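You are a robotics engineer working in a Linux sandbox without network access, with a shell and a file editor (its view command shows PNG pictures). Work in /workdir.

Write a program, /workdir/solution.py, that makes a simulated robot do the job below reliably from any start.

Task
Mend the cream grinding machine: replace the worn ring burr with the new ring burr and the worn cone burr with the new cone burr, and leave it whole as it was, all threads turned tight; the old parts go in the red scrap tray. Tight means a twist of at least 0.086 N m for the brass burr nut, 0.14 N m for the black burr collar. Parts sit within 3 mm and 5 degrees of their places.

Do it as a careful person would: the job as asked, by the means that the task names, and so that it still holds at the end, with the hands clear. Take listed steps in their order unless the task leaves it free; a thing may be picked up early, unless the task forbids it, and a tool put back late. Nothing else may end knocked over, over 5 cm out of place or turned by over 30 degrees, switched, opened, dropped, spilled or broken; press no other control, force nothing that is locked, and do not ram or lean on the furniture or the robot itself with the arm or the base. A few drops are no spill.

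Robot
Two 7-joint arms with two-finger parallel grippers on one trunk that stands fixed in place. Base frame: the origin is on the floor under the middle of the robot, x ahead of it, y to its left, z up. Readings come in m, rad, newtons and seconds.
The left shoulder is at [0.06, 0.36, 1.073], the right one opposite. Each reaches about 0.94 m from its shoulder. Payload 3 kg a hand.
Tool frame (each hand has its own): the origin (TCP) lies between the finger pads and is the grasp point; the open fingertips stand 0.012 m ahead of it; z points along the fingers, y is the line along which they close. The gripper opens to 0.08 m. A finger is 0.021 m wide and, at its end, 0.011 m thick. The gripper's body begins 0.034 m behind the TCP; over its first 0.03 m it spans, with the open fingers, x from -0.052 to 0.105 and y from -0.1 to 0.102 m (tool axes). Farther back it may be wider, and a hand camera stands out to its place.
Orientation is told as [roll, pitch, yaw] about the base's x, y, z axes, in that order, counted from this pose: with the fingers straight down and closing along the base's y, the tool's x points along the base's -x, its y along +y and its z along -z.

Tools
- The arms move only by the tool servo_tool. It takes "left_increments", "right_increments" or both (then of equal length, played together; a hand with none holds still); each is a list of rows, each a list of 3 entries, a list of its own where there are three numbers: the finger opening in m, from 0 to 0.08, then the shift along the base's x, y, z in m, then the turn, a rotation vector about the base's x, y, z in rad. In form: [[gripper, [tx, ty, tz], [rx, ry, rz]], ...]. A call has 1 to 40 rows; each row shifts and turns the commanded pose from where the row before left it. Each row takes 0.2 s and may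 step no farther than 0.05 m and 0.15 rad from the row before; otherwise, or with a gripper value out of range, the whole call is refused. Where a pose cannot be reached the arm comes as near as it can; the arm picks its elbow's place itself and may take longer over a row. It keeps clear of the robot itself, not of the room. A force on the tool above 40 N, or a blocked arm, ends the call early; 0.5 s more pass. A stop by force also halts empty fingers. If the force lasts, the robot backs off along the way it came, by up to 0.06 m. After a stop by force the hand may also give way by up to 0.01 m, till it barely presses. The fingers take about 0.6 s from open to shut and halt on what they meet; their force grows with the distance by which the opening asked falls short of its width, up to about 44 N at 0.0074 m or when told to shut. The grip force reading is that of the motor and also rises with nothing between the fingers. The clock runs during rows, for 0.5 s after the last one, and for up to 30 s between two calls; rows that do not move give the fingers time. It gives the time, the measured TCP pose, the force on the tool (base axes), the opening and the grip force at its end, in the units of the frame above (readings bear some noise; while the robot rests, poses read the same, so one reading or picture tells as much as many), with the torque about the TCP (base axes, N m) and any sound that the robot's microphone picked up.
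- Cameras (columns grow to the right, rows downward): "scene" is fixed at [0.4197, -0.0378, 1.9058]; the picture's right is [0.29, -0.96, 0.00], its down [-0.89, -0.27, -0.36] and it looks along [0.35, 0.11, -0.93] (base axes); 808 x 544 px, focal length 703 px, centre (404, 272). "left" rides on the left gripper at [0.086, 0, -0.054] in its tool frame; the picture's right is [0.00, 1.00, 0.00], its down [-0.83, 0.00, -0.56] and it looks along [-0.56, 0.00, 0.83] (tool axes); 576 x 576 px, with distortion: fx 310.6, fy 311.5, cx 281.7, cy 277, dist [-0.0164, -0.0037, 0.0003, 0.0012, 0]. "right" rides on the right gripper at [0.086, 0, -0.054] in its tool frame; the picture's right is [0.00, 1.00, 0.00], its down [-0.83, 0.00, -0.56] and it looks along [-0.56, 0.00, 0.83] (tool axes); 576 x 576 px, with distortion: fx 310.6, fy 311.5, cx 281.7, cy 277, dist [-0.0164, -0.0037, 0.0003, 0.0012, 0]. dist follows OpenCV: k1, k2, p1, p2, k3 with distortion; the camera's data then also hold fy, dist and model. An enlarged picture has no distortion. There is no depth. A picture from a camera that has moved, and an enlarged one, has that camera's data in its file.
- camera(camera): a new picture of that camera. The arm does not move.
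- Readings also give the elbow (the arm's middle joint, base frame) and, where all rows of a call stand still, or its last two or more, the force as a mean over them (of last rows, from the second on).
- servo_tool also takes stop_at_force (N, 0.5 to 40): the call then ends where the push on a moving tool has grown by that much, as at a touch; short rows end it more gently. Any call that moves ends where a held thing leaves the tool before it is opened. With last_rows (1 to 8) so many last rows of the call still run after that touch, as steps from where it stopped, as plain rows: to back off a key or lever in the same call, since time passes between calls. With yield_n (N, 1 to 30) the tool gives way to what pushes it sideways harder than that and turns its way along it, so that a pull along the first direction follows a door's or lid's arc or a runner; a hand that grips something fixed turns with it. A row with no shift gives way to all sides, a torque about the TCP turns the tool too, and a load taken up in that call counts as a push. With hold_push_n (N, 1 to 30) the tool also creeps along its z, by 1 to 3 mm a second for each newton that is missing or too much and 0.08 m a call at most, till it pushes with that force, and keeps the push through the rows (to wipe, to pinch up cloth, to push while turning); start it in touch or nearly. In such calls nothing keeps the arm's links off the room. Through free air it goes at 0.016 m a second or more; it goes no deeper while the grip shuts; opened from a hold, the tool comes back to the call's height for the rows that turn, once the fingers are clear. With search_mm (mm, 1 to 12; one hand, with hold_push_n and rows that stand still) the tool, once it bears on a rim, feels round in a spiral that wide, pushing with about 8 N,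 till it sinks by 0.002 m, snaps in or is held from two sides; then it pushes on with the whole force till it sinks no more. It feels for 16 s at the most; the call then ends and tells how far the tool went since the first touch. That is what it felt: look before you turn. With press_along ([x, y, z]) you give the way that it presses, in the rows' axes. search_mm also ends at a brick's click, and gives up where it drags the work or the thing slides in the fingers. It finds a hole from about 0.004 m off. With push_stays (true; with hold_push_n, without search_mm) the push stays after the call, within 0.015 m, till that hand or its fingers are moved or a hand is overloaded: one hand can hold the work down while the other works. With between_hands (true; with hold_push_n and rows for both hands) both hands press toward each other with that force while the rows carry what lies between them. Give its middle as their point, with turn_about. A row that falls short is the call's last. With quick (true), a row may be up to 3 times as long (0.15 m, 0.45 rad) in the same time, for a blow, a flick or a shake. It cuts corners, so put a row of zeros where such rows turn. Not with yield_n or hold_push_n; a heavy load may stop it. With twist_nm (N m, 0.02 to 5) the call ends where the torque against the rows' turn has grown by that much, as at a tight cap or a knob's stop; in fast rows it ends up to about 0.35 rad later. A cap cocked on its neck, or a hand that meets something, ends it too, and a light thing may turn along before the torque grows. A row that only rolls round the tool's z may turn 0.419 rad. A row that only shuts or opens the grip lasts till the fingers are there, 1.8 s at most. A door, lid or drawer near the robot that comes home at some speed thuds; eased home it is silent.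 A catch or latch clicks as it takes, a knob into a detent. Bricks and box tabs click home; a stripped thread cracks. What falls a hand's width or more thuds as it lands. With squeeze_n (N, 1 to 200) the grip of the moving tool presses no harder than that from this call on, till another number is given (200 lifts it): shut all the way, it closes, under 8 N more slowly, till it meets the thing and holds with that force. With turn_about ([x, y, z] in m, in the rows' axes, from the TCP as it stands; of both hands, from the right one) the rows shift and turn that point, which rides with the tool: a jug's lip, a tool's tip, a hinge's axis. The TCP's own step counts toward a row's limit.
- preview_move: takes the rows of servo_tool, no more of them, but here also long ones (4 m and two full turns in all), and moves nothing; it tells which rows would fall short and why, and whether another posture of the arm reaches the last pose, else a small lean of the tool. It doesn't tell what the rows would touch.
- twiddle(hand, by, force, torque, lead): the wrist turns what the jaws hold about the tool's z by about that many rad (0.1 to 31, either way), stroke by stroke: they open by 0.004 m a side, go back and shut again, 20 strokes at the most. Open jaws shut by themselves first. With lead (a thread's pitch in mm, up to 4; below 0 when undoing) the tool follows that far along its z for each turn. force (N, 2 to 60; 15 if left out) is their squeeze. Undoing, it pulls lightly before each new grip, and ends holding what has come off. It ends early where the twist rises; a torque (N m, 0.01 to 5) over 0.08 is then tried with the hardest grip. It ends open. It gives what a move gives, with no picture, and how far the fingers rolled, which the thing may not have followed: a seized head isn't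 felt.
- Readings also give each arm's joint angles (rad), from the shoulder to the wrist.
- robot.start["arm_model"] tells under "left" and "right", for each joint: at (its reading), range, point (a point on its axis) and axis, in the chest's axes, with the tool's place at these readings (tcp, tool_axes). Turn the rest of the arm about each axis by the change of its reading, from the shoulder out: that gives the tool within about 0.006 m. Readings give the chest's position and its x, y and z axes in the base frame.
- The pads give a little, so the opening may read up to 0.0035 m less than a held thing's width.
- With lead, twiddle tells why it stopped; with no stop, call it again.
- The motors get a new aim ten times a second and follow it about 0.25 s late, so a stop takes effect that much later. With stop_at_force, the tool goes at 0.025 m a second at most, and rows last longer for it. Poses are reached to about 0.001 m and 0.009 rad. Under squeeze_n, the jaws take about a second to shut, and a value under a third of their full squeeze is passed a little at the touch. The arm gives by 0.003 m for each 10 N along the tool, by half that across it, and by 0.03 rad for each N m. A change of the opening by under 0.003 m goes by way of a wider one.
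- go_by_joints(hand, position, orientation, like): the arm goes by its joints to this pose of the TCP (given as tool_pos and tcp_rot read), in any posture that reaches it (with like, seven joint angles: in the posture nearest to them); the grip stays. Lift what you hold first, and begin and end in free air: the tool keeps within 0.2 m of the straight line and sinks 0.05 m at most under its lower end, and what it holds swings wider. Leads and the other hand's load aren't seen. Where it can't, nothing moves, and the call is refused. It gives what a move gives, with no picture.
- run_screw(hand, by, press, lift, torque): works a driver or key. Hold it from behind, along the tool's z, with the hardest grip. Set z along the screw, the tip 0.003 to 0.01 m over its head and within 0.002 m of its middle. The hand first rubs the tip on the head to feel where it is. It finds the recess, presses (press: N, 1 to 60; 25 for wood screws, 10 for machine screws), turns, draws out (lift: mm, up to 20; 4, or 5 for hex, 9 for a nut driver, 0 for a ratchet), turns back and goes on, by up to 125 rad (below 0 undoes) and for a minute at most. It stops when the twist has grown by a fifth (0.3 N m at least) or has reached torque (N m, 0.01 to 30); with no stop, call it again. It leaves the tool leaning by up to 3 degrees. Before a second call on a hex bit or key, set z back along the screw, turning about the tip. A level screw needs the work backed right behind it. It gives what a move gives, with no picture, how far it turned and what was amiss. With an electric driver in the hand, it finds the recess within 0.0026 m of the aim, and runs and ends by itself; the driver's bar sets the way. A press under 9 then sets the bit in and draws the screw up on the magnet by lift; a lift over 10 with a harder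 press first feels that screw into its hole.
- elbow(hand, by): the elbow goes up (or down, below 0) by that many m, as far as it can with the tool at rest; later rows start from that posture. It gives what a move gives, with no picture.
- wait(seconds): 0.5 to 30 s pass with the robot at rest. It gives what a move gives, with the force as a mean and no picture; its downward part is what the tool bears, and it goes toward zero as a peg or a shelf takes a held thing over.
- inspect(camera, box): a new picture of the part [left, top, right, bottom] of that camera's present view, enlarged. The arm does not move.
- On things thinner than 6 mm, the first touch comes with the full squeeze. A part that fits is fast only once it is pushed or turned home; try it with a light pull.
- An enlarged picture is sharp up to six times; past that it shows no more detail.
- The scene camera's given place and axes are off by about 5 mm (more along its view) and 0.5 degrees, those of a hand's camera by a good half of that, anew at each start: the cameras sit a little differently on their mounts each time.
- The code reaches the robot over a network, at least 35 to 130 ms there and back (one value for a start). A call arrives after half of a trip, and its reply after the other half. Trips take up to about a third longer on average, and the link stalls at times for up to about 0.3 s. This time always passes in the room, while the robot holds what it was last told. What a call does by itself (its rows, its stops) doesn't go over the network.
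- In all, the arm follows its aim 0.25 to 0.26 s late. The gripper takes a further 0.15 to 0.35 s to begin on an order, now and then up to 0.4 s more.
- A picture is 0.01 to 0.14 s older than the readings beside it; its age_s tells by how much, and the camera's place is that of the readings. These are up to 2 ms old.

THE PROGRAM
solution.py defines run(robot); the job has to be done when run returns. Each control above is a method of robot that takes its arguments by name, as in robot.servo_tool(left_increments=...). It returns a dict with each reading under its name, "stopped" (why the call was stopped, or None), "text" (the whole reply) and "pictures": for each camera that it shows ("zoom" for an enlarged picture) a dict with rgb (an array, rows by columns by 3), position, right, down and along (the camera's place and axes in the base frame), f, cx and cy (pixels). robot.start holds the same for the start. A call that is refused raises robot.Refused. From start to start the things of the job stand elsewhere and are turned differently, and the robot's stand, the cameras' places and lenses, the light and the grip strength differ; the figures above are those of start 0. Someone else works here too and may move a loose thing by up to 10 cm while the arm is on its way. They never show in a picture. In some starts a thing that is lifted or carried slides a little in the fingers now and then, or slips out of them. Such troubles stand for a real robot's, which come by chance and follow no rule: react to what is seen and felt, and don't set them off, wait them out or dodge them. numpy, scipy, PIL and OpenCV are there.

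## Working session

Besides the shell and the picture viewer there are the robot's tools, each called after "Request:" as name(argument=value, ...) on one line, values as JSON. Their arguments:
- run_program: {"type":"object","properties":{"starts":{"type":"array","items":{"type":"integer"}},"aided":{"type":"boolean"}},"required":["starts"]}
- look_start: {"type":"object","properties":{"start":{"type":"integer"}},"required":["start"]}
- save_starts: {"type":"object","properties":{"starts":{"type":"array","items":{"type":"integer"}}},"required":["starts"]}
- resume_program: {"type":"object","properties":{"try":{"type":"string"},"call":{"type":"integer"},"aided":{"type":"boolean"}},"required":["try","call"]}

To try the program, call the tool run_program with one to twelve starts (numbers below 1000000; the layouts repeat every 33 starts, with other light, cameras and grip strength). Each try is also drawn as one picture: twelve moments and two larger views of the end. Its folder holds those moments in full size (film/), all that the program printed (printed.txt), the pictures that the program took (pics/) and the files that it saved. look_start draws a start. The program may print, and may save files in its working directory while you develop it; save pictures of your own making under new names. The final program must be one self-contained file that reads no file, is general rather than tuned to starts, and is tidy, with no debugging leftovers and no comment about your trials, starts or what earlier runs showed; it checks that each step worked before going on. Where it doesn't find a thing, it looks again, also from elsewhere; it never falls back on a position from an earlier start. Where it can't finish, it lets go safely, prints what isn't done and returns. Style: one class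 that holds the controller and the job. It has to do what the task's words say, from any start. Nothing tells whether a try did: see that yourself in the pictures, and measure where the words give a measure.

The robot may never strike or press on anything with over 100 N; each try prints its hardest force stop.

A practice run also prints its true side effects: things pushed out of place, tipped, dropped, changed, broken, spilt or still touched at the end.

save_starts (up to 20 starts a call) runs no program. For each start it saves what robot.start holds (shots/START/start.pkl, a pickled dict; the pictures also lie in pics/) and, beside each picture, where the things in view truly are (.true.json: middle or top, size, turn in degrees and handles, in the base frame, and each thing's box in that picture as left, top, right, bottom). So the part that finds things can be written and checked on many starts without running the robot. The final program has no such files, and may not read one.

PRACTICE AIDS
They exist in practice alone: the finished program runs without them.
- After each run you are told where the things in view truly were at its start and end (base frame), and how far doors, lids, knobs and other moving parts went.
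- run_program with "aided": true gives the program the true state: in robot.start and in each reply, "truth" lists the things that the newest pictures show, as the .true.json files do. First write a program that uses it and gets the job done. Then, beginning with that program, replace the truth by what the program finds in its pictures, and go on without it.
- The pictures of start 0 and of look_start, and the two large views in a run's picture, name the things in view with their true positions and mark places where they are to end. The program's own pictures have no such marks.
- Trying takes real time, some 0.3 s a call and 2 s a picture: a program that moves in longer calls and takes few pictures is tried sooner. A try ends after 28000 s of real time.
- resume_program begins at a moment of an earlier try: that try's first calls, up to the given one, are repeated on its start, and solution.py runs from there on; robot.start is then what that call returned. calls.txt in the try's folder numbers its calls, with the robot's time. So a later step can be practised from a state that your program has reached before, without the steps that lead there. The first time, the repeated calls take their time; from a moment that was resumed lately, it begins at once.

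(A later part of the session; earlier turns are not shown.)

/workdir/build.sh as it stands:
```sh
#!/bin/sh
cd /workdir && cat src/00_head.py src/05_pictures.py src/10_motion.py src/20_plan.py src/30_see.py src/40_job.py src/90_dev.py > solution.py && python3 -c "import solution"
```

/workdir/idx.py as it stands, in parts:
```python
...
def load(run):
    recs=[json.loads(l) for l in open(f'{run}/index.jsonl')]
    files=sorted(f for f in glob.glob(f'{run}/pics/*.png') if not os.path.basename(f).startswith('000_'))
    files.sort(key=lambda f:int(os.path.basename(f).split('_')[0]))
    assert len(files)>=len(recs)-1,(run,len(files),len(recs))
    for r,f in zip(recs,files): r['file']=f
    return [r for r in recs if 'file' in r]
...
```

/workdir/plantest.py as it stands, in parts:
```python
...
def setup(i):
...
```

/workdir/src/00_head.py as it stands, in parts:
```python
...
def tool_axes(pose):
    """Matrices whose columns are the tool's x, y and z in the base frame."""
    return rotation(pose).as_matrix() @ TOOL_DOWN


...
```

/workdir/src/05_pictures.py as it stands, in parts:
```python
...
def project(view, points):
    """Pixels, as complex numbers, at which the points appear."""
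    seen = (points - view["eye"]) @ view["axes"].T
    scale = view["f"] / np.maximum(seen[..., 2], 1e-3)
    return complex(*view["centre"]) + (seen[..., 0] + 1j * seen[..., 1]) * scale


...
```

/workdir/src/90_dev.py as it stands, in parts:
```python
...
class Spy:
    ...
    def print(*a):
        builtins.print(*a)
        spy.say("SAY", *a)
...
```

```bash
cd /workdir && sh build.sh && cat > t15.py <<'EOF'
import pickle, cv2, numpy as np, solution as S, itertools
out=pickle.load(open('runs/016_start7/hand.pkl','rb'))
ims=[]
for view,pose in out:
    im=view['rgb'][...,::-1].copy(); A=S.tool_axes(pose)
    def line(a,b,c):
        p=S.project(view,pose[:3]+np.array([a,b])@A.T); cv2.line(im,(int(p[0].real),int(p[0].imag)),(int(p[1].real),int(p[1].imag)),c,1,cv2.LINE_AA)
    for x0,c in((-0.052,(0,0,255)),(-0.032,(0,255,0))):
      for z in(-0.034,-0.064):
        P=[(x0,-0.1,z),(x0,0.102,z),(0.032,0.102,z),(0.032,-0.1,z)]
        for k in range(4): line(P[k],P[(k+1)%4],c)
    for s in(-1,1): line((-0.0105,s*0.033,0.012),(0.0105,s*0.033,0.012),(255,255,0))
    cv2.putText(im,f"{pose[5]:.2f}",(4,20),0,0.6,(0,255,255),2); ims.append(cv2.resize(im,(500,int(500*im.shape[0]/im.shape[1]))))
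cv2.imwrite('v/a.png',np.vstack([np.hstack(ims[k:k+3]) for k in(0,3,6)]))
EOF
python3 t15.py
```

```text
(no output)
```

View /workdir/v/a.png

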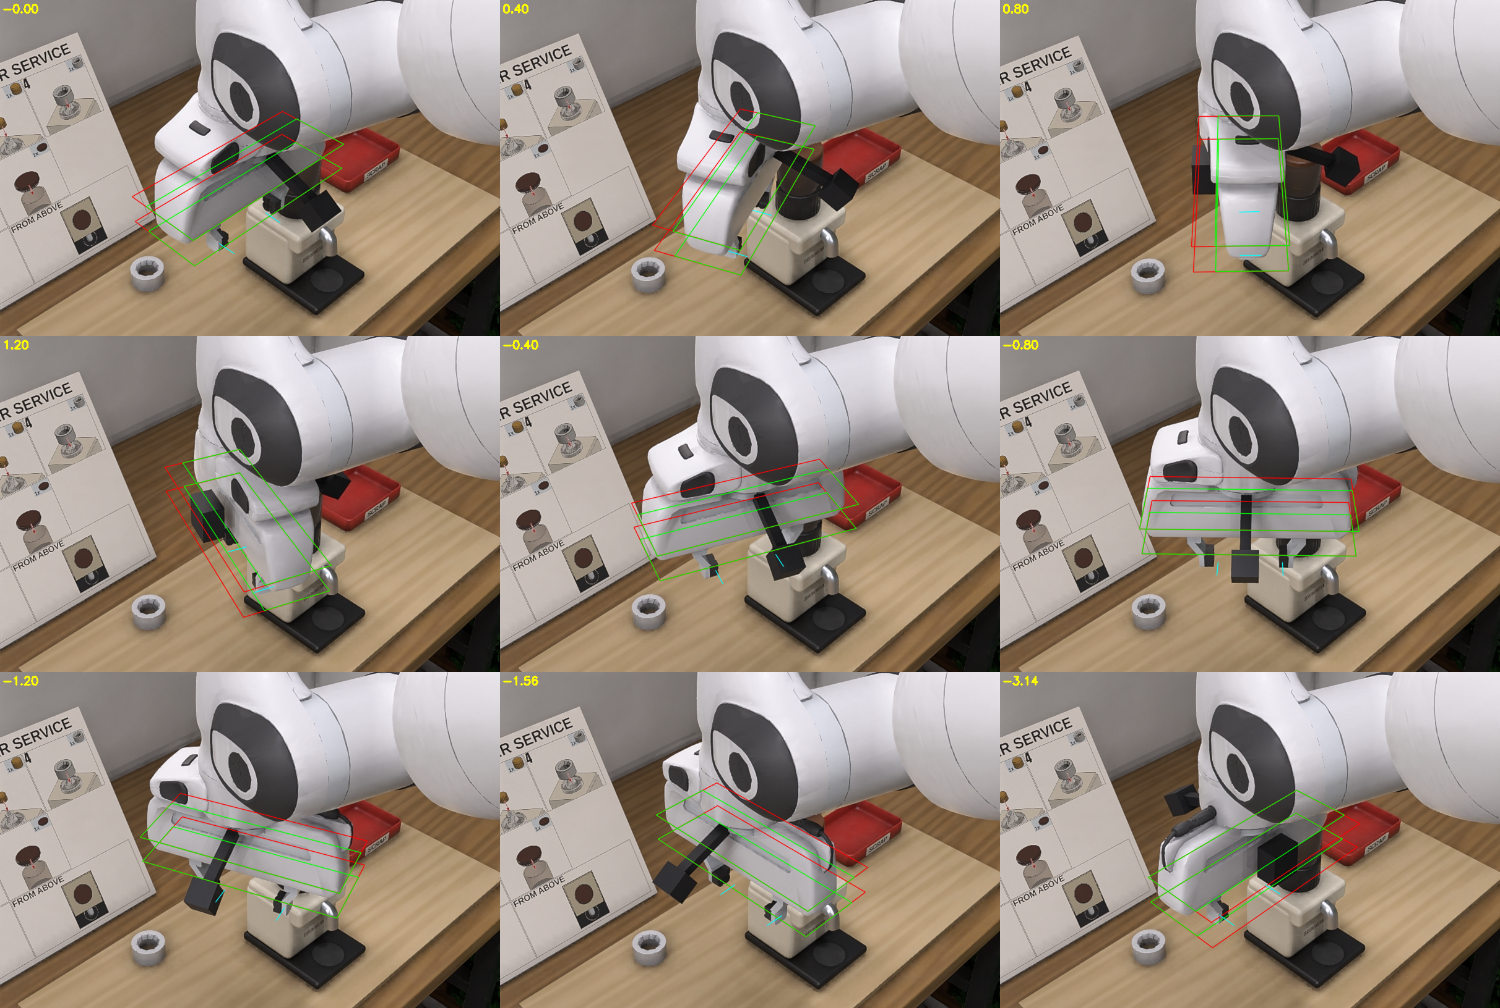

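```bash
cd /workdir && cat > t15.py <<'EOF'
import pickle, cv2, numpy as np, solution as S, itertools
out=pickle.load(open('runs/016_start7/hand.pkl','rb'))
B=[((-0.022,0.022),(-0.1,0.102),(-0.034,-0.072),(0,255,0)),((-0.032,0.032),(-0.104,0.102),(-0.072,-0.103),(0,255,255)),
   ((-0.052,-0.022),(-0.021,0.021),(-0.048,-0.092),(0,0,255)),((0.07,0.106),(-0.013,0.013),(-0.04,-0.08),(255,0,255))]
ims=[]
for k in (2,3,8,5):
    view,pose=out[k]
    s=1.4; im=cv2.resize(np.clip(255*(view['rgb'][...,::-1]/255.)**0.6,0,255).astype(np.uint8),None,fx=s,fy=s,interpolation=cv2.INTER_CUBIC); A=S.tool_axes(pose)
    def line(a,b,c):
        p=(S.project(view,pose[:3]+np.array([a,b])@A.T)+(-3.5-8j))*s; cv2.line(im,(int(p[0].real),int(p[0].imag)),(int(p[1].real),int(p[1].imag)),c,1,cv2.LINE_AA)
    for xs,ys,zs,c in B:
        P=list(itertools.product(xs,ys,zs))
        for a,b in itertools.combinations(P,2):
            if sum(x!=y for x,y in zip(a,b))==1: line(a,b,c)
    for q in(-1,1): line((-0.0105,q*0.033,0.012),(0.0105,q*0.033,0.012),(255,255,0))
    ims.append(im[100:520,130:660])
cv2.imwrite('v/a.png',cv2.resize(np.vstack([np.hstack(ims[k:k+2]) for k in(0,2)]),None,fx=1.3,fy=1.3,interpolation=cv2.INTER_CUBIC))
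EOF
python3 t15.py; python3 -c "
from plantest import *
j=setup(21); print(j.machine,j.loose)"
```

```text
[0.713 0.01  0.752] {'new ring': (array([0.819, 0.008, 0.752]), array([0., 0., 1.])), 'new cone': (array([0.587, 0.06 , 0.752]), array([0., 0., 1.]))}
```

View /workdir/v/a.png

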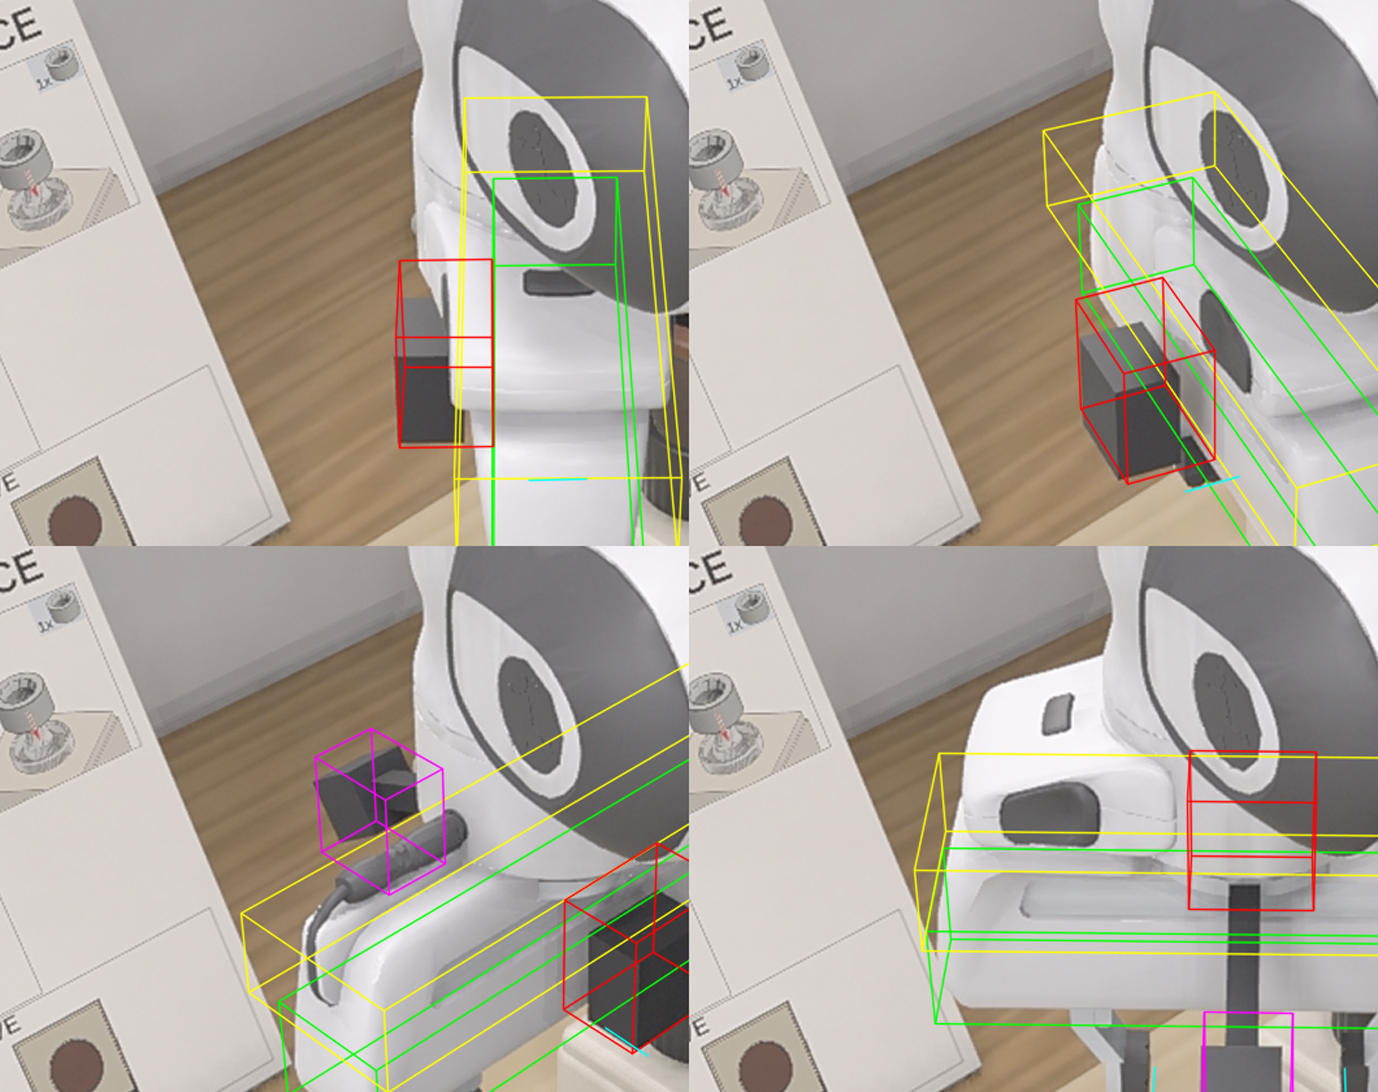

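```bash
cd /workdir && ls && wc -l src/* && cat build.sh && cat src/00_head.py src/05_pictures.py
```

```text
build.sh
c.sh
cal.out
cal.pkl
dbg1.py
e1.py
e2.py
e3.py
e4.py
e5.py
e6.py
e7.py
e8.py
e9.py
idx.py
lg.sh
mont.py
o1
o2
old
pics
plan.out
plantest.py
pr.sh
prof.py
pv.py
runs
shots
solution.py
src
start0
t1.py
t10.py
t11.py
t12.py
t13.py
t14.py
t15.py
t2.py
t3.py
t4.py
t5.py
t6.py
t7.py
t8.py
t9.py
v
vis.py
xlib.py
  135 src/00_head.py
  317 src/05_pictures.py
   95 src/10_motion.py
  290 src/20_plan.py
  297 src/30_see.py
  302 src/40_job.py
   89 src/90_dev.py
 1525 total
#!/bin/sh
cd /workdir && cat src/00_head.py src/05_pictures.py src/10_motion.py src/20_plan.py src/30_see.py src/40_job.py src/90_dev.py > solution.py && python3 -c "import solution"
"""Change the ring burr and the cone burr of the grinding machine.

A tool pose is [x, y, z, roll, pitch, yaw] in the base frame, with the yaw not wrapped.
Every part is round, so its place is the middle of its foot and the direction of its axis.
Things are found by laying their known outlines on the edges of a picture.
"""
import itertools

import cv2
import numpy as np
from scipy.spatial.transform import Rotation

HANDS = ("left", "right")
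UP = np.array([0.0, 0.0, 1.0])
TOOL_DOWN = np.diag([-1.0, 1.0, -1.0])
ROW_TIME = 0.2

# The robot, in m and rad.
ARM_LENGTH, WRIST_BACK, WRIST_SIDE = 0.7194, 0.207, 0.088
YAW_RANGE = {"left": (-3.45, 1.9), "right": (-1.9, 3.45)}  # from the line shoulder - hand
LOW_PITCH_RANGE = (-0.45, 0.75)  # how far the hand can lean close to a table
FINGER_TIP = 0.012
UPRIGHT = [(0.0, 0.0)]  # choices of the tool's roll and pitch
SLIGHT = UPRIGHT + [(0.0, -0.15), (0.0, 0.15), (-0.15, 0.0), (0.15, 0.0)]
PITCHED = [(0.0, pitch / 10) for pitch in range(-5, 6)]
LEANING = [(roll / 10, pitch / 10) for roll in range(-3, 4) for pitch in range(-6, 7)]

# Parts, in m and N m. grip: height of the TCP over the foot; width: between the pads;
# seat: height of the foot over the machine's foot; clear: the same where it is just free of
# the machine; pitch and turns: its thread; twists: those to tighten it with, the best first.
SHAPES = {
    "hopper": dict(radius=0.029, height=0.070, grip=0.043, width=0.058, seat=0.140, clear=0.157),
    "collar": dict(radius=0.030, height=0.038, grip=0.024, width=0.060, seat=0.114, clear=0.157,
                   pitch=0.002, turns=2, twists=(0.22, 0.19, 0.17)),
    "ring": dict(radius=0.023, height=0.024, grip=0.0235, width=0.046, seat=0.112, clear=0.157),
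    "nut": dict(radius=0.0105, height=0.016, grip=0.0148, width=0.020, seat=0.139, clear=0.150,
                pitch=0.001, turns=6, twists=(0.16, 0.13, 0.11)),
    "cone": dict(radius=0.016, height=0.024, grip=0.026, width=0.020, seat=0.115, clear=0.150),
}
OLD_BUILD = ("worn cone", "nut", "worn ring", "collar", "hopper")
NEW_BUILD = ("new cone", "nut", "new ring", "collar", "hopper")
BARE_MACHINE = [("seat", 0.112), ("shaft", 0.112)]

# Half sections in mm: radius, height, and how the circle at that corner shows in a picture.
HIDDEN, SHARP, ROUNDED = range(3)
PROFILES = {
    "hopper": ((0, 0, 0), (24.2, 0.5, 1), (24.2, 12, 0), (29, 22, 2), (29, 62.4, 1), (29, 68.5, 1),
               (27.5, 70, 1), (0, 70, 0)),
    "collar": ((27, 0, 0), (29.8, 0, 1), (29.8, 37, 1), (28.9, 38, 1), (25.5, 38, 1), (24.5, 37, 1),
               (24.5, 26, 0), (19, 26, 1), (19, 22, 1), (27, 22, 0)),
    "ring": ((17, 0, 0), (23, 0.5, 1), (23, 23.5, 1), (16, 24, 0), (12, 10, 0)),
    "nut": ((0, 0, 0), (10.4, 0.6, 1), (10.5, 11.7, 2), (8.95, 15, 1), (0, 16, 0)),
    "cone": ((4.4, 0, 0), (15.5, 0, 1), (15.8, 4.2, 2), (9, 12, 0), (8, 24, 0), (4.4, 24, 1)),
    "seat": ((0, 0, 0), (27, 0, 1), (27, 9, 1), (26, 10, 1), (24.4, 10, 1), (23.3, 9, 1),
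             (23.3, 1, 0), (0, 1, 0)),
    "shaft": ((0, 0, 0), (11.9, 2.8, 1), (4, 3, 1), (4, 25, 1), (3, 25, 1), (3, 35, 1), (2, 36, 1),
              (0, 36, 0)),
}
# Brightness, redness and blueness against those of the board: the mean and its spread.
TINTS = {
    "new": ((-0.15, -0.10, 0.20), (0.45, 0.05, 0.07)),
    "worn": ((-1.45, 0.26, -0.02), (0.4, 0.15, 0.1)),
    "nut": ((-0.55, 0.13, -0.58), (0.45, 0.08, 0.16)),
    "collar": ((-1.45, 0.02, -0.03), (0.4, 0.08, 0.13)),
    "hopper": ((-1.0, 0.10, 0.07), (0.35, 0.12, 0.1)),
}
# Boxes of the machine round its shaft (the spout is at -x): x from and to, y from and to, height.
MACHINE_BOXES = ((-0.054, 0.051, -0.056, 0.051, 0.112), (-0.089, 0.053, -0.053, 0.053, 0.013),
                 (-0.082, -0.05, -0.012, 0.012, 0.104))
BOARD_HALF, BOARD_THICKNESS = (0.155, 0.34), 0.012
TRAY_HALF, TRAY_HEIGHT, TRAY_FLOOR = (0.05, 0.07), 0.026, 0.004


def rotation(pose):
    return Rotation.from_euler("xyz", np.asarray(pose)[..., 3:])


def tool_axes(pose):
    """Matrices whose columns are the tool's x, y and z in the base frame."""
    return rotation(pose).as_matrix() @ TOOL_DOWN


def raised(pose, height):
    pose = np.array(pose, float)
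    pose[..., 2] += height
    return pose


def turned(angle):
    """The matrix of a turn about the vertical."""
    return Rotation.from_euler("z", angle).as_matrix()


def standing(axis):
    """The least turn that takes the vertical to this axis, as a matrix."""
    normal = np.cross(UP, axis)
    size = np.linalg.norm(normal)
    normal = normal / size if size > 1e-9 else np.array([1.0, 0.0, 0.0])
    return Rotation.from_rotvec(normal * np.arctan2(size, axis[2])).as_matrix()


def lean_of(axis):
    return np.arctan2(np.hypot(*axis[:2]), axis[2])


def lattice(halves, step):
    """Points a step apart that fill a box round the origin."""
    lines = [step * np.arange(-int(half / step), int(half / step) + 1) for half in halves]
    return np.stack(np.meshgrid(*lines, indexing="ij"), -1).reshape(-1, len(lines))


def within(points, middle, yaw, halves):
    """Which of the points lie over a level rectangle."""
    return np.all(np.abs((points - middle) @ turned(yaw))[..., :2] < halves, -1)


def kind_of(name):
    return name.split()[-1]


def shape_of(name):
    return SHAPES[kind_of(name)]


def stack_of(names):
    """Parts at their seats, as pieces for an outline."""
    return [(kind_of(name), shape_of(name)["seat"]) for name in names]


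def surface(name, foot, axis):
    """Points round the corners of a part."""
    angles = np.linspace(0, 2 * np.pi, 24, endpoint=False)
    points = [np.c_[r * np.cos(angles), r * np.sin(angles), z + 0 * angles]
              for r, z, _ in PROFILES[kind_of(name)]]
    return foot + np.vstack(points) / 1000 @ standing(axis).T


# ---------------------------------------------------------------------- outlines in pictures

def prepared(picture, shift=(0, 0, 0), turn=(0, 0, 0)):
    """A picture without distortion, its camera put right by a shift and a turn in its own axes."""
    rgb, f = picture["rgb"], picture["f"]
    centre = np.array([picture["cx"], picture["cy"]])
    if "dist" in picture:
        lens = [np.array([[f, 0, centre[0]], [0, fy, centre[1]], [0, 0, 1]])
                for fy in (picture["fy"], f)]
        rgb = cv2.undistort(rgb, lens[0], np.array(picture["dist"]), None, lens[1])
    axes = np.array([picture["right"], picture["down"], picture["along"]])
    return dict(rgb=rgb, f=f, centre=centre, edges={}, eye=picture["position"] + shift @ axes,
                axes=Rotation.from_rotvec(turn).as_matrix() @ axes)


def project(view, points):
    """Pixels, as complex numbers, at which the points appear."""
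    seen = (points - view["eye"]) @ view["axes"].T
    scale = view["f"] / np.maximum(seen[..., 2], 1e-3)
    return complex(*view["centre"]) + (seen[..., 0] + 1j * seen[..., 1]) * scale


def on_level(view, pixels, height):
    """The points at this height that appear at the pixels."""
    flat = (np.asarray(pixels) - complex(*view["centre"])) / view["f"]
    rays = np.stack([flat.real, flat.imag, np.ones(flat.shape)], -1) @ view["axes"]
    return view["eye"] + rays * ((height - view["eye"][2]) / np.minimum(rays[..., 2:], -1e-3))


def in_picture(view, pixels, margin=2):
    rows, columns = view["rgb"].shape[:2]
    return (pixels.real > margin) & (pixels.real < columns - margin) \
        & (pixels.imag > margin) & (pixels.imag < rows - margin)


def sample(image, pixels):
    pixels = np.atleast_2d(pixels) - (0.5 + 0.5j)
    return cv2.remap(image, pixels.real.astype(np.float32), pixels.imag.astype(np.float32),
                     cv2.INTER_LINEAR)


def edge_field(view, blur):
    """For each pixel the square of the colour gradient as a complex number: raw, and levelled."""
    if blur not in view["edges"]:
        lab = cv2.cvtColor(view["rgb"].astype(np.float32) / 255, cv2.COLOR_RGB2Lab)
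        lab = cv2.GaussianBlur(lab * np.float32([1, 1.4, 1.4]), (0, 0), blur)
        across, down = (cv2.Sobel(lab, -1, k, 1 - k) * (blur / 8) for k in (1, 0))
        raw = np.dstack([(across ** 2 - down ** 2).sum(2), (2 * across * down).sum(2)])
        size = np.hypot(raw[..., 0], raw[..., 1])
        around = cv2.blur(np.sqrt(size), (int(8 * blur) + 1,) * 2) ** 2
        view["edges"][blur] = raw, raw / (size + around + 0.3)[..., None]
    return view["edges"][blur]


def edge_strength(field, pixels, normals):
    """How strongly the picture changes along the normals (unit complex numbers) at the pixels."""
    found = sample(field, pixels)
    return found[..., 0] * (normals ** 2).real + found[..., 1] * (normals ** 2).imag


def outline(pieces, eye, hiding=()):
    """The visible edges of a stack of round pieces, each given as (kind, height of its foot).

    Gives pairs of points a short way apart along the edges, in the frame of the stack."""
    distance, bearing = np.hypot(*eye[:2]), np.arctan2(eye[1], eye[0])
    step = max(r for kind, _ in pieces for r, _, _ in PROFILES[kind]) / 13000
    marks = []
    for kind, lift in pieces:
        corners = np.array(PROFILES[kind]) * (0.001, 0.001, 1) + (0, lift, 0)
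        for k, (r, z, look) in enumerate(corners):
            if look == HIDDEN:
                continue
            angles = np.linspace(0, 2 * np.pi, max(int(2 * np.pi * r / step), 24), endpoint=False)
            before, after = corners[k] - corners[k - 1], corners[(k + 1) % len(corners)] - corners[k]
            if look == ROUNDED:
                facing = [side[1] * (distance * np.cos(angles - bearing) - r) - side[0] * (eye[2] - z)
                          for side in (before, after)]
                angles = angles[facing[0] * facing[1] < 0]
            marks += [[(r, angle, z), (r, angle + 0.01, z)] for angle in angles]
            flare, rise, change = after
            if look + change != HIDDEN and rise > 0.002:
                limb = (r - flare / rise * (z - eye[2])) / distance
                shares = np.arange(step / 2, rise, step) / rise if abs(limb) < 1 else []
                marks += [[(r + s * flare, bearing + side * np.arccos(limb), z + s * rise)
                           for s in (share, share + 0.01)] for share in shares for side in (-1, 1)]
    r, angle, z = np.moveaxis(np.array(marks), -1, 0)
    marks = np.stack([r * np.cos(angle), r * np.sin(angle), z], -1)
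    solid = np.zeros((1100, 200), np.uint8)  # a half section, four pixels to the mm
    for kind, lift in (*pieces, *hiding):
        corners = np.array(PROFILES[kind])[:, :2] + (0, 1000 * lift + 10)
        cv2.fillPoly(solid, [np.round(corners * 4).astype(np.int32)], 1)
    solid = cv2.erode(solid, np.ones((3, 3), np.uint8))
    towards = eye - marks[:, 0]
    towards /= np.linalg.norm(towards, axis=1, keepdims=True)
    way = marks[:, :1] + towards[:, None] * np.arange(0.001, 0.09, 0.001)[:, None]
    rows = np.clip(np.round(way[..., 2] * 4000 + 40).astype(int), 0, 1099)
    columns = np.minimum(np.round(np.hypot(way[..., 0], way[..., 1]) * 4000).astype(int), 199)
    return marks[~solid[rows, columns].any(1)]


def placed_outline(view, pieces, foot, axis, hiding=()):
    turn = standing(axis)
    return foot + outline(pieces, (view["eye"] - foot) @ turn, hiding) @ turn.T


def in_pixels(view, marks):
    """Pixels and unit normals of an outline."""
    pixels = project(view, marks)
    along = pixels[:, 1] - pixels[:, 0]
    return pixels[:, 0], 1j * along / np.maximum(np.abs(along), 1e-9)


def match(view, marks, shifts, blur):
    """How well the outline, moved by each of the shifts, lies on edges of the picture."""
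    _, normals = in_pixels(view, marks)
    field = edge_field(view, blur)[1]
    return np.concatenate([
        edge_strength(field, project(view, marks[:, 0] + shifts[k:k + 4000, None]), normals).mean(1)
        for k in range(0, len(shifts), 4000)])


def nearest_edges(view, marks, reach, blur):
    """For each point of an outline: the edge within reach (px), its normal and how plain it is."""
    pixels, normals = in_pixels(view, marks)
    steps = np.linspace(-reach, reach, 21)
    probes = pixels[:, None] + normals[:, None] * steps
    raw, levelled = (edge_strength(field, probes, normals[:, None]) for field in edge_field(view, blur))
    raw = np.sqrt(np.maximum(raw, 0))
    peak = (raw[:, 1:-1] > raw[:, :-2]) & (raw[:, 1:-1] >= raw[:, 2:])
    plain = np.where(peak & in_picture(view, probes[:, 1:-1]), np.maximum(levelled[:, 1:-1], 0), 0)
    best = np.argmax(plain * (1 - 0.6 * (steps[1:-1] / reach) ** 2), axis=1)
    each = np.arange(len(best))
    before, at, after = (raw[each, best + k] for k in range(3))
    between = 0.5 * (after - before) / np.maximum(2 * at - before - after, 1e-9)
    offset = steps[best + 1] + np.clip(between, -0.5, 0.5) * (steps[1] - steps[0])
    return pixels + normals * offset, normals, plain[each, best]


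def adjust(view, outline_at, guess, spread, reaches):
    """Find the numbers with which outline_at(numbers) lies best on the picture's edges.

    They are expected at zero, give or take spread. Gives them and the share of it that was seen."""
    numbers, spread = np.array(guess, float), np.array(spread)
    marks = outline_at(numbers)
    pixel_size = np.mean((marks[:, 0] - view["eye"]) @ view["axes"][2]) / view["f"]
    for reach in reaches:
        edges, normals, plain = nearest_edges(view, marks, reach, 1.2 if reach < 7 else 2.5)
        for _ in range(3):
            pixels = project(view, marks[:, 0])
            miss = ((edges - pixels) / normals).real
            slopes = np.array([((project(view, outline_at(numbers + change)[:, 0]) - pixels) / normals).real
                               for change in 1e-4 * np.eye(len(spread))]).T / 1e-4
            weights = plain ** 2 / (1 + (miss / (0.3 * reach)) ** 2)
            weights *= 30 / len(miss) / max(0.00015 / pixel_size, 0.5) ** 2
            numbers += np.linalg.solve((slopes.T * weights) @ slopes + np.diag(spread ** -2.0),
                                       (slopes.T * weights) @ miss - numbers / spread ** 2)
            marks = outline_at(numbers)
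    plain = nearest_edges(view, marks, reaches[-1], 1.2)[2]
    return numbers, np.mean(np.clip(plain / 0.4, 0, 1) ** 2)


def coarseness(view, marks):
    """The blur (px) with which to look for an outline, and the step (m) that goes with it."""
    size = np.std(project(view, marks[:, 0]))
    blur = 5.0 if size > 60 else 2.5 if size > 25 else 1.2
    return blur, 1.3 * blur * np.mean((marks[:, 0] - view["eye"]) @ view["axes"][2]) / view["f"]


def locate(view, pieces, foot, axis, spread, hiding=()):
    """Find a stack near this foot and axis; spread tells how near: sideways, in height, in tilt.

    Gives its foot, its axis and the share of its outline that was seen."""
    turn = standing(axis)
    points = outline(pieces, (view["eye"] - foot) @ turn, hiding)
    if len(points) < 10 or np.mean(in_picture(view, project(view, foot + points[:, 0] @ turn.T))) < 0.3:
        return foot, axis, 0.0
    middle = np.mean(points[:, 0, 2]) * UP
    pivot = foot + turn @ middle

    def leaning(numbers):
        return turn @ Rotation.from_rotvec([*numbers[3:], 0]).as_matrix()

    def placed(numbers, points):
        return pivot + numbers[:3] + (points - middle) @ leaning(numbers).T

    sigmas = np.array(spread)[[0, 0, 1, 2, 2]]
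    blur, step = coarseness(view, placed(np.zeros(5), points))
    shifts = lattice(2.5 * sigmas[:3], max(step, (np.prod(5 * sigmas[:3]) / 12000) ** (1 / 3)))
    leans = lattice(2 * sigmas[3:], max(1.2 * step / np.std(points[:, 0], 0).max(), sigmas[3] / 1.01))
    score = np.array([match(view, placed(np.r_[0, 0, 0, lean], points[::2]), shifts, blur)
                      for lean in (leans if sigmas[3] > 0.05 else [(0, 0)])])
    k, j = np.unravel_index(np.argmax(score - 0.004 * np.sum((shifts / sigmas[:3]) ** 2, 1)), score.shape)
    guess = np.r_[shifts[j], leans[k] if sigmas[3] > 0.05 else (0, 0)]
    for reaches in ((2.4, 2.4, 1.6), (1.6, 1.0, 0.6)):
        points = outline(pieces, middle + (view["eye"] - pivot - guess[:3]) @ leaning(guess), hiding)
        guess, seen = adjust(view, lambda numbers: placed(numbers, points), guess, sigmas,
                             np.maximum(blur * np.array(reaches), 2.0))
    return placed(guess, np.zeros(3)), leaning(guess)[:, 2], seen


def locate_any_way_up(view, kind, middle, spread):
    """Like locate, for a part that may lie in any way about this middle."""
    piece, half = [(kind, 0.0)], SHAPES[kind]["height"] / 2
    blur, step = coarseness(view, placed_outline(view, piece, middle, UP))
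    shifts = lattice((2 * spread, 2 * spread, 0.0), max(1.3 * step, spread / 6)) @ view["axes"]
    heights = np.linspace(1, -1, 160)
    bearings = 2.4 * np.arange(160)
    tried = []
    for axis in np.c_[np.sqrt(1 - heights ** 2)[:, None] * np.c_[np.cos(bearings), np.sin(bearings)], heights]:
        foot = middle - half * axis
        score = match(view, placed_outline(view, piece, foot, axis)[::2], shifts, 1.6 * blur)
        tried.append((score.max() + 0.03 * axis[2], foot + shifts[np.argmax(score)], axis))
    tried.sort(key=lambda each: -each[0])
    found = [locate(view, piece, foot, axis, (0.002, 0.003, 0.09)) for _, foot, axis in tried[:12]]
    foot, axis, _ = max(found, key=lambda each: each[2] + 0.03 * each[1][2])
    return locate(view, piece, foot, axis, (0.002, 0.002, 0.09))


def sweep(view, pieces, middle, halves):
    """The place on a level stretch at which an upright stack fits the picture best."""
    shifts = lattice((0.03, 0.03, 0.0), 0.003)
    best = (-1.0, middle)
    for tile in middle + lattice((*halves, 0.0), 0.06):
        if in_picture(view, project(view, tile + 0.15 * UP), -30):
            score = match(view, placed_outline(view, pieces, tile, UP)[::4], shifts, 1.6)
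            best = max(best, (score.max(), tile + shifts[np.argmax(score)]), key=lambda pair: pair[0])
    return best


def rectangle(half_x, half_y, height, shift=0.0):
    """The outline of a level rectangle, without its rounded corners."""
    marks = []
    for side, share in itertools.product((-1, 1), np.linspace(-0.85, 0.85, 24)):
        marks.append([(shift + side * half_x, s * half_y, height) for s in (share, share + 0.01)])
        marks.append([(shift + s * half_x, side * half_y, height) for s in (share, share + 0.01)])
    return np.array(marks)


def fit_flat(views, marks, middle, halves, yaws):
    """The place and yaw at which an outline that stands level fits the pictures best."""
    shifts = lattice((*halves, 0.0), 0.003)
    for blur in (2.5, 1.2):
        outlines = [middle + marks @ turned(yaw).T for yaw in yaws]
        score = np.array([sum(match(view, each, shifts, blur) for view in views) for each in outlines])
        k, j = np.unravel_index(np.argmax(score), score.shape)
        middle, yaw = middle + shifts[j], yaws[k]
        shifts, yaws = lattice((0.004, 0.004, 0.0), 0.001), yaw + np.linspace(-1, 1, 9) * (yaws[1] - yaws[0])
    return middle, yaw, score.max()


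def tint(rgb):
    """Brightness, redness and blueness, as logarithms."""
    red, green, blue = np.moveaxis(np.log(rgb.astype(np.float32) + 8), -1, 0)
    return np.stack([green, red - green, blue - green], -1)


def covered(view, points):
    """A mask of the pixels inside the hull of the points."""
    pixels = project(view, points)
    mask = np.zeros(view["rgb"].shape[:2], np.uint8)
    cv2.fillConvexPoly(mask, cv2.convexHull(np.c_[pixels.real, pixels.imag].astype(np.int32)), 1)
    return mask > 0


def blobs(likeness, radius):
    """Indices and scores of the round patches of this radius (in cells), the best first."""
    means = []
    for size in (int(radius), int(1.8 * radius)):
        disc = cv2.getStructuringElement(cv2.MORPH_ELLIPSE, (2 * size + 1,) * 2).astype(np.float32)
        means.append(cv2.filter2D(likeness, -1, disc / disc.sum()))
    score = 1.9 * means[0] - 2.0 * means[1]
    peaks = (score == cv2.dilate(score, np.ones((2 * int(radius) + 1,) * 2))) & (score > 0.03)
    return sorted(zip(np.flatnonzero(peaks), score[peaks]), key=lambda pair: -pair[1])


def mount_error(sightings):
    """From several sightings (view, point) of one point: the point, and what is amiss with the
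    camera's place and axes."""
    first = sightings[0][1]
    slopes, misses = [np.diag(1 / np.repeat([0.05, 0.002, 0.004], 3))], [np.zeros(9)]
    for view, point in sightings:
        seen = view["axes"] @ (point - view["eye"])
        ray = seen / np.linalg.norm(seen)
        weight = (np.eye(3) - 0.7 * np.outer(ray, ray)) / (0.0006 * np.linalg.norm(seen))
        slopes.append(weight @ np.hstack([view["axes"], -np.eye(3), np.cross(np.eye(3), seen).T]))
        misses.append(weight @ view["axes"] @ (point - first))
    found = np.linalg.lstsq(np.vstack(slopes), np.concatenate(misses), rcond=None)[0]
    return first + found[:3], found[3:6], found[6:]


class BurrChange:
    """Drives the robot through the job."""

    def __init__(self, robot):
        self.robot = robot
        self.now = dict(robot.start)
        chest = np.array(self.now["chest position"])
        self.shoulder = {h: chest + self.now["arm_model"][h]["point"][0] for h in HANDS}
        self.rest = {h: np.r_[self.shoulder[h] + [0.42, 0.04 * side, 0.03], 0, 0, 0]
                     for h, side in zip(HANDS, (1, -1))}
        self.lens = {camera: prepared(picture) for camera, picture in self.now["pictures"].items()}
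        self.mount_error = {camera: (np.zeros(3), np.zeros(3)) for camera in self.lens}
        self.board_tint = {}
        self.aim = {h: self.measured(h) for h in HANDS}
        self.mount = {h: ((self.lens[h]["eye"] - self.aim[h][:3]) @ tool_axes(self.aim[h]),
                          self.lens[h]["axes"] @ tool_axes(self.aim[h])) for h in HANDS}
        self.opening = {h: 0.08 for h in HANDS}
        self.held = {h: None for h in HANDS}
        self.in_hand = {}  # foot and axis of the held part, in the tool frame
        self.machine = self.board = self.tray = None
        self.machine_yaw = self.board_yaw = self.tray_yaw = self.hopper_yaw = 0.0
        self.fitted = list(OLD_BUILD)
        self.perched = {}  # foot of a part that is on the shaft but not home or not tight
        self.loose = {}  # foot and axis of the parts that lie about
        self.blocked = []  # points at which something unforeseen was felt
```

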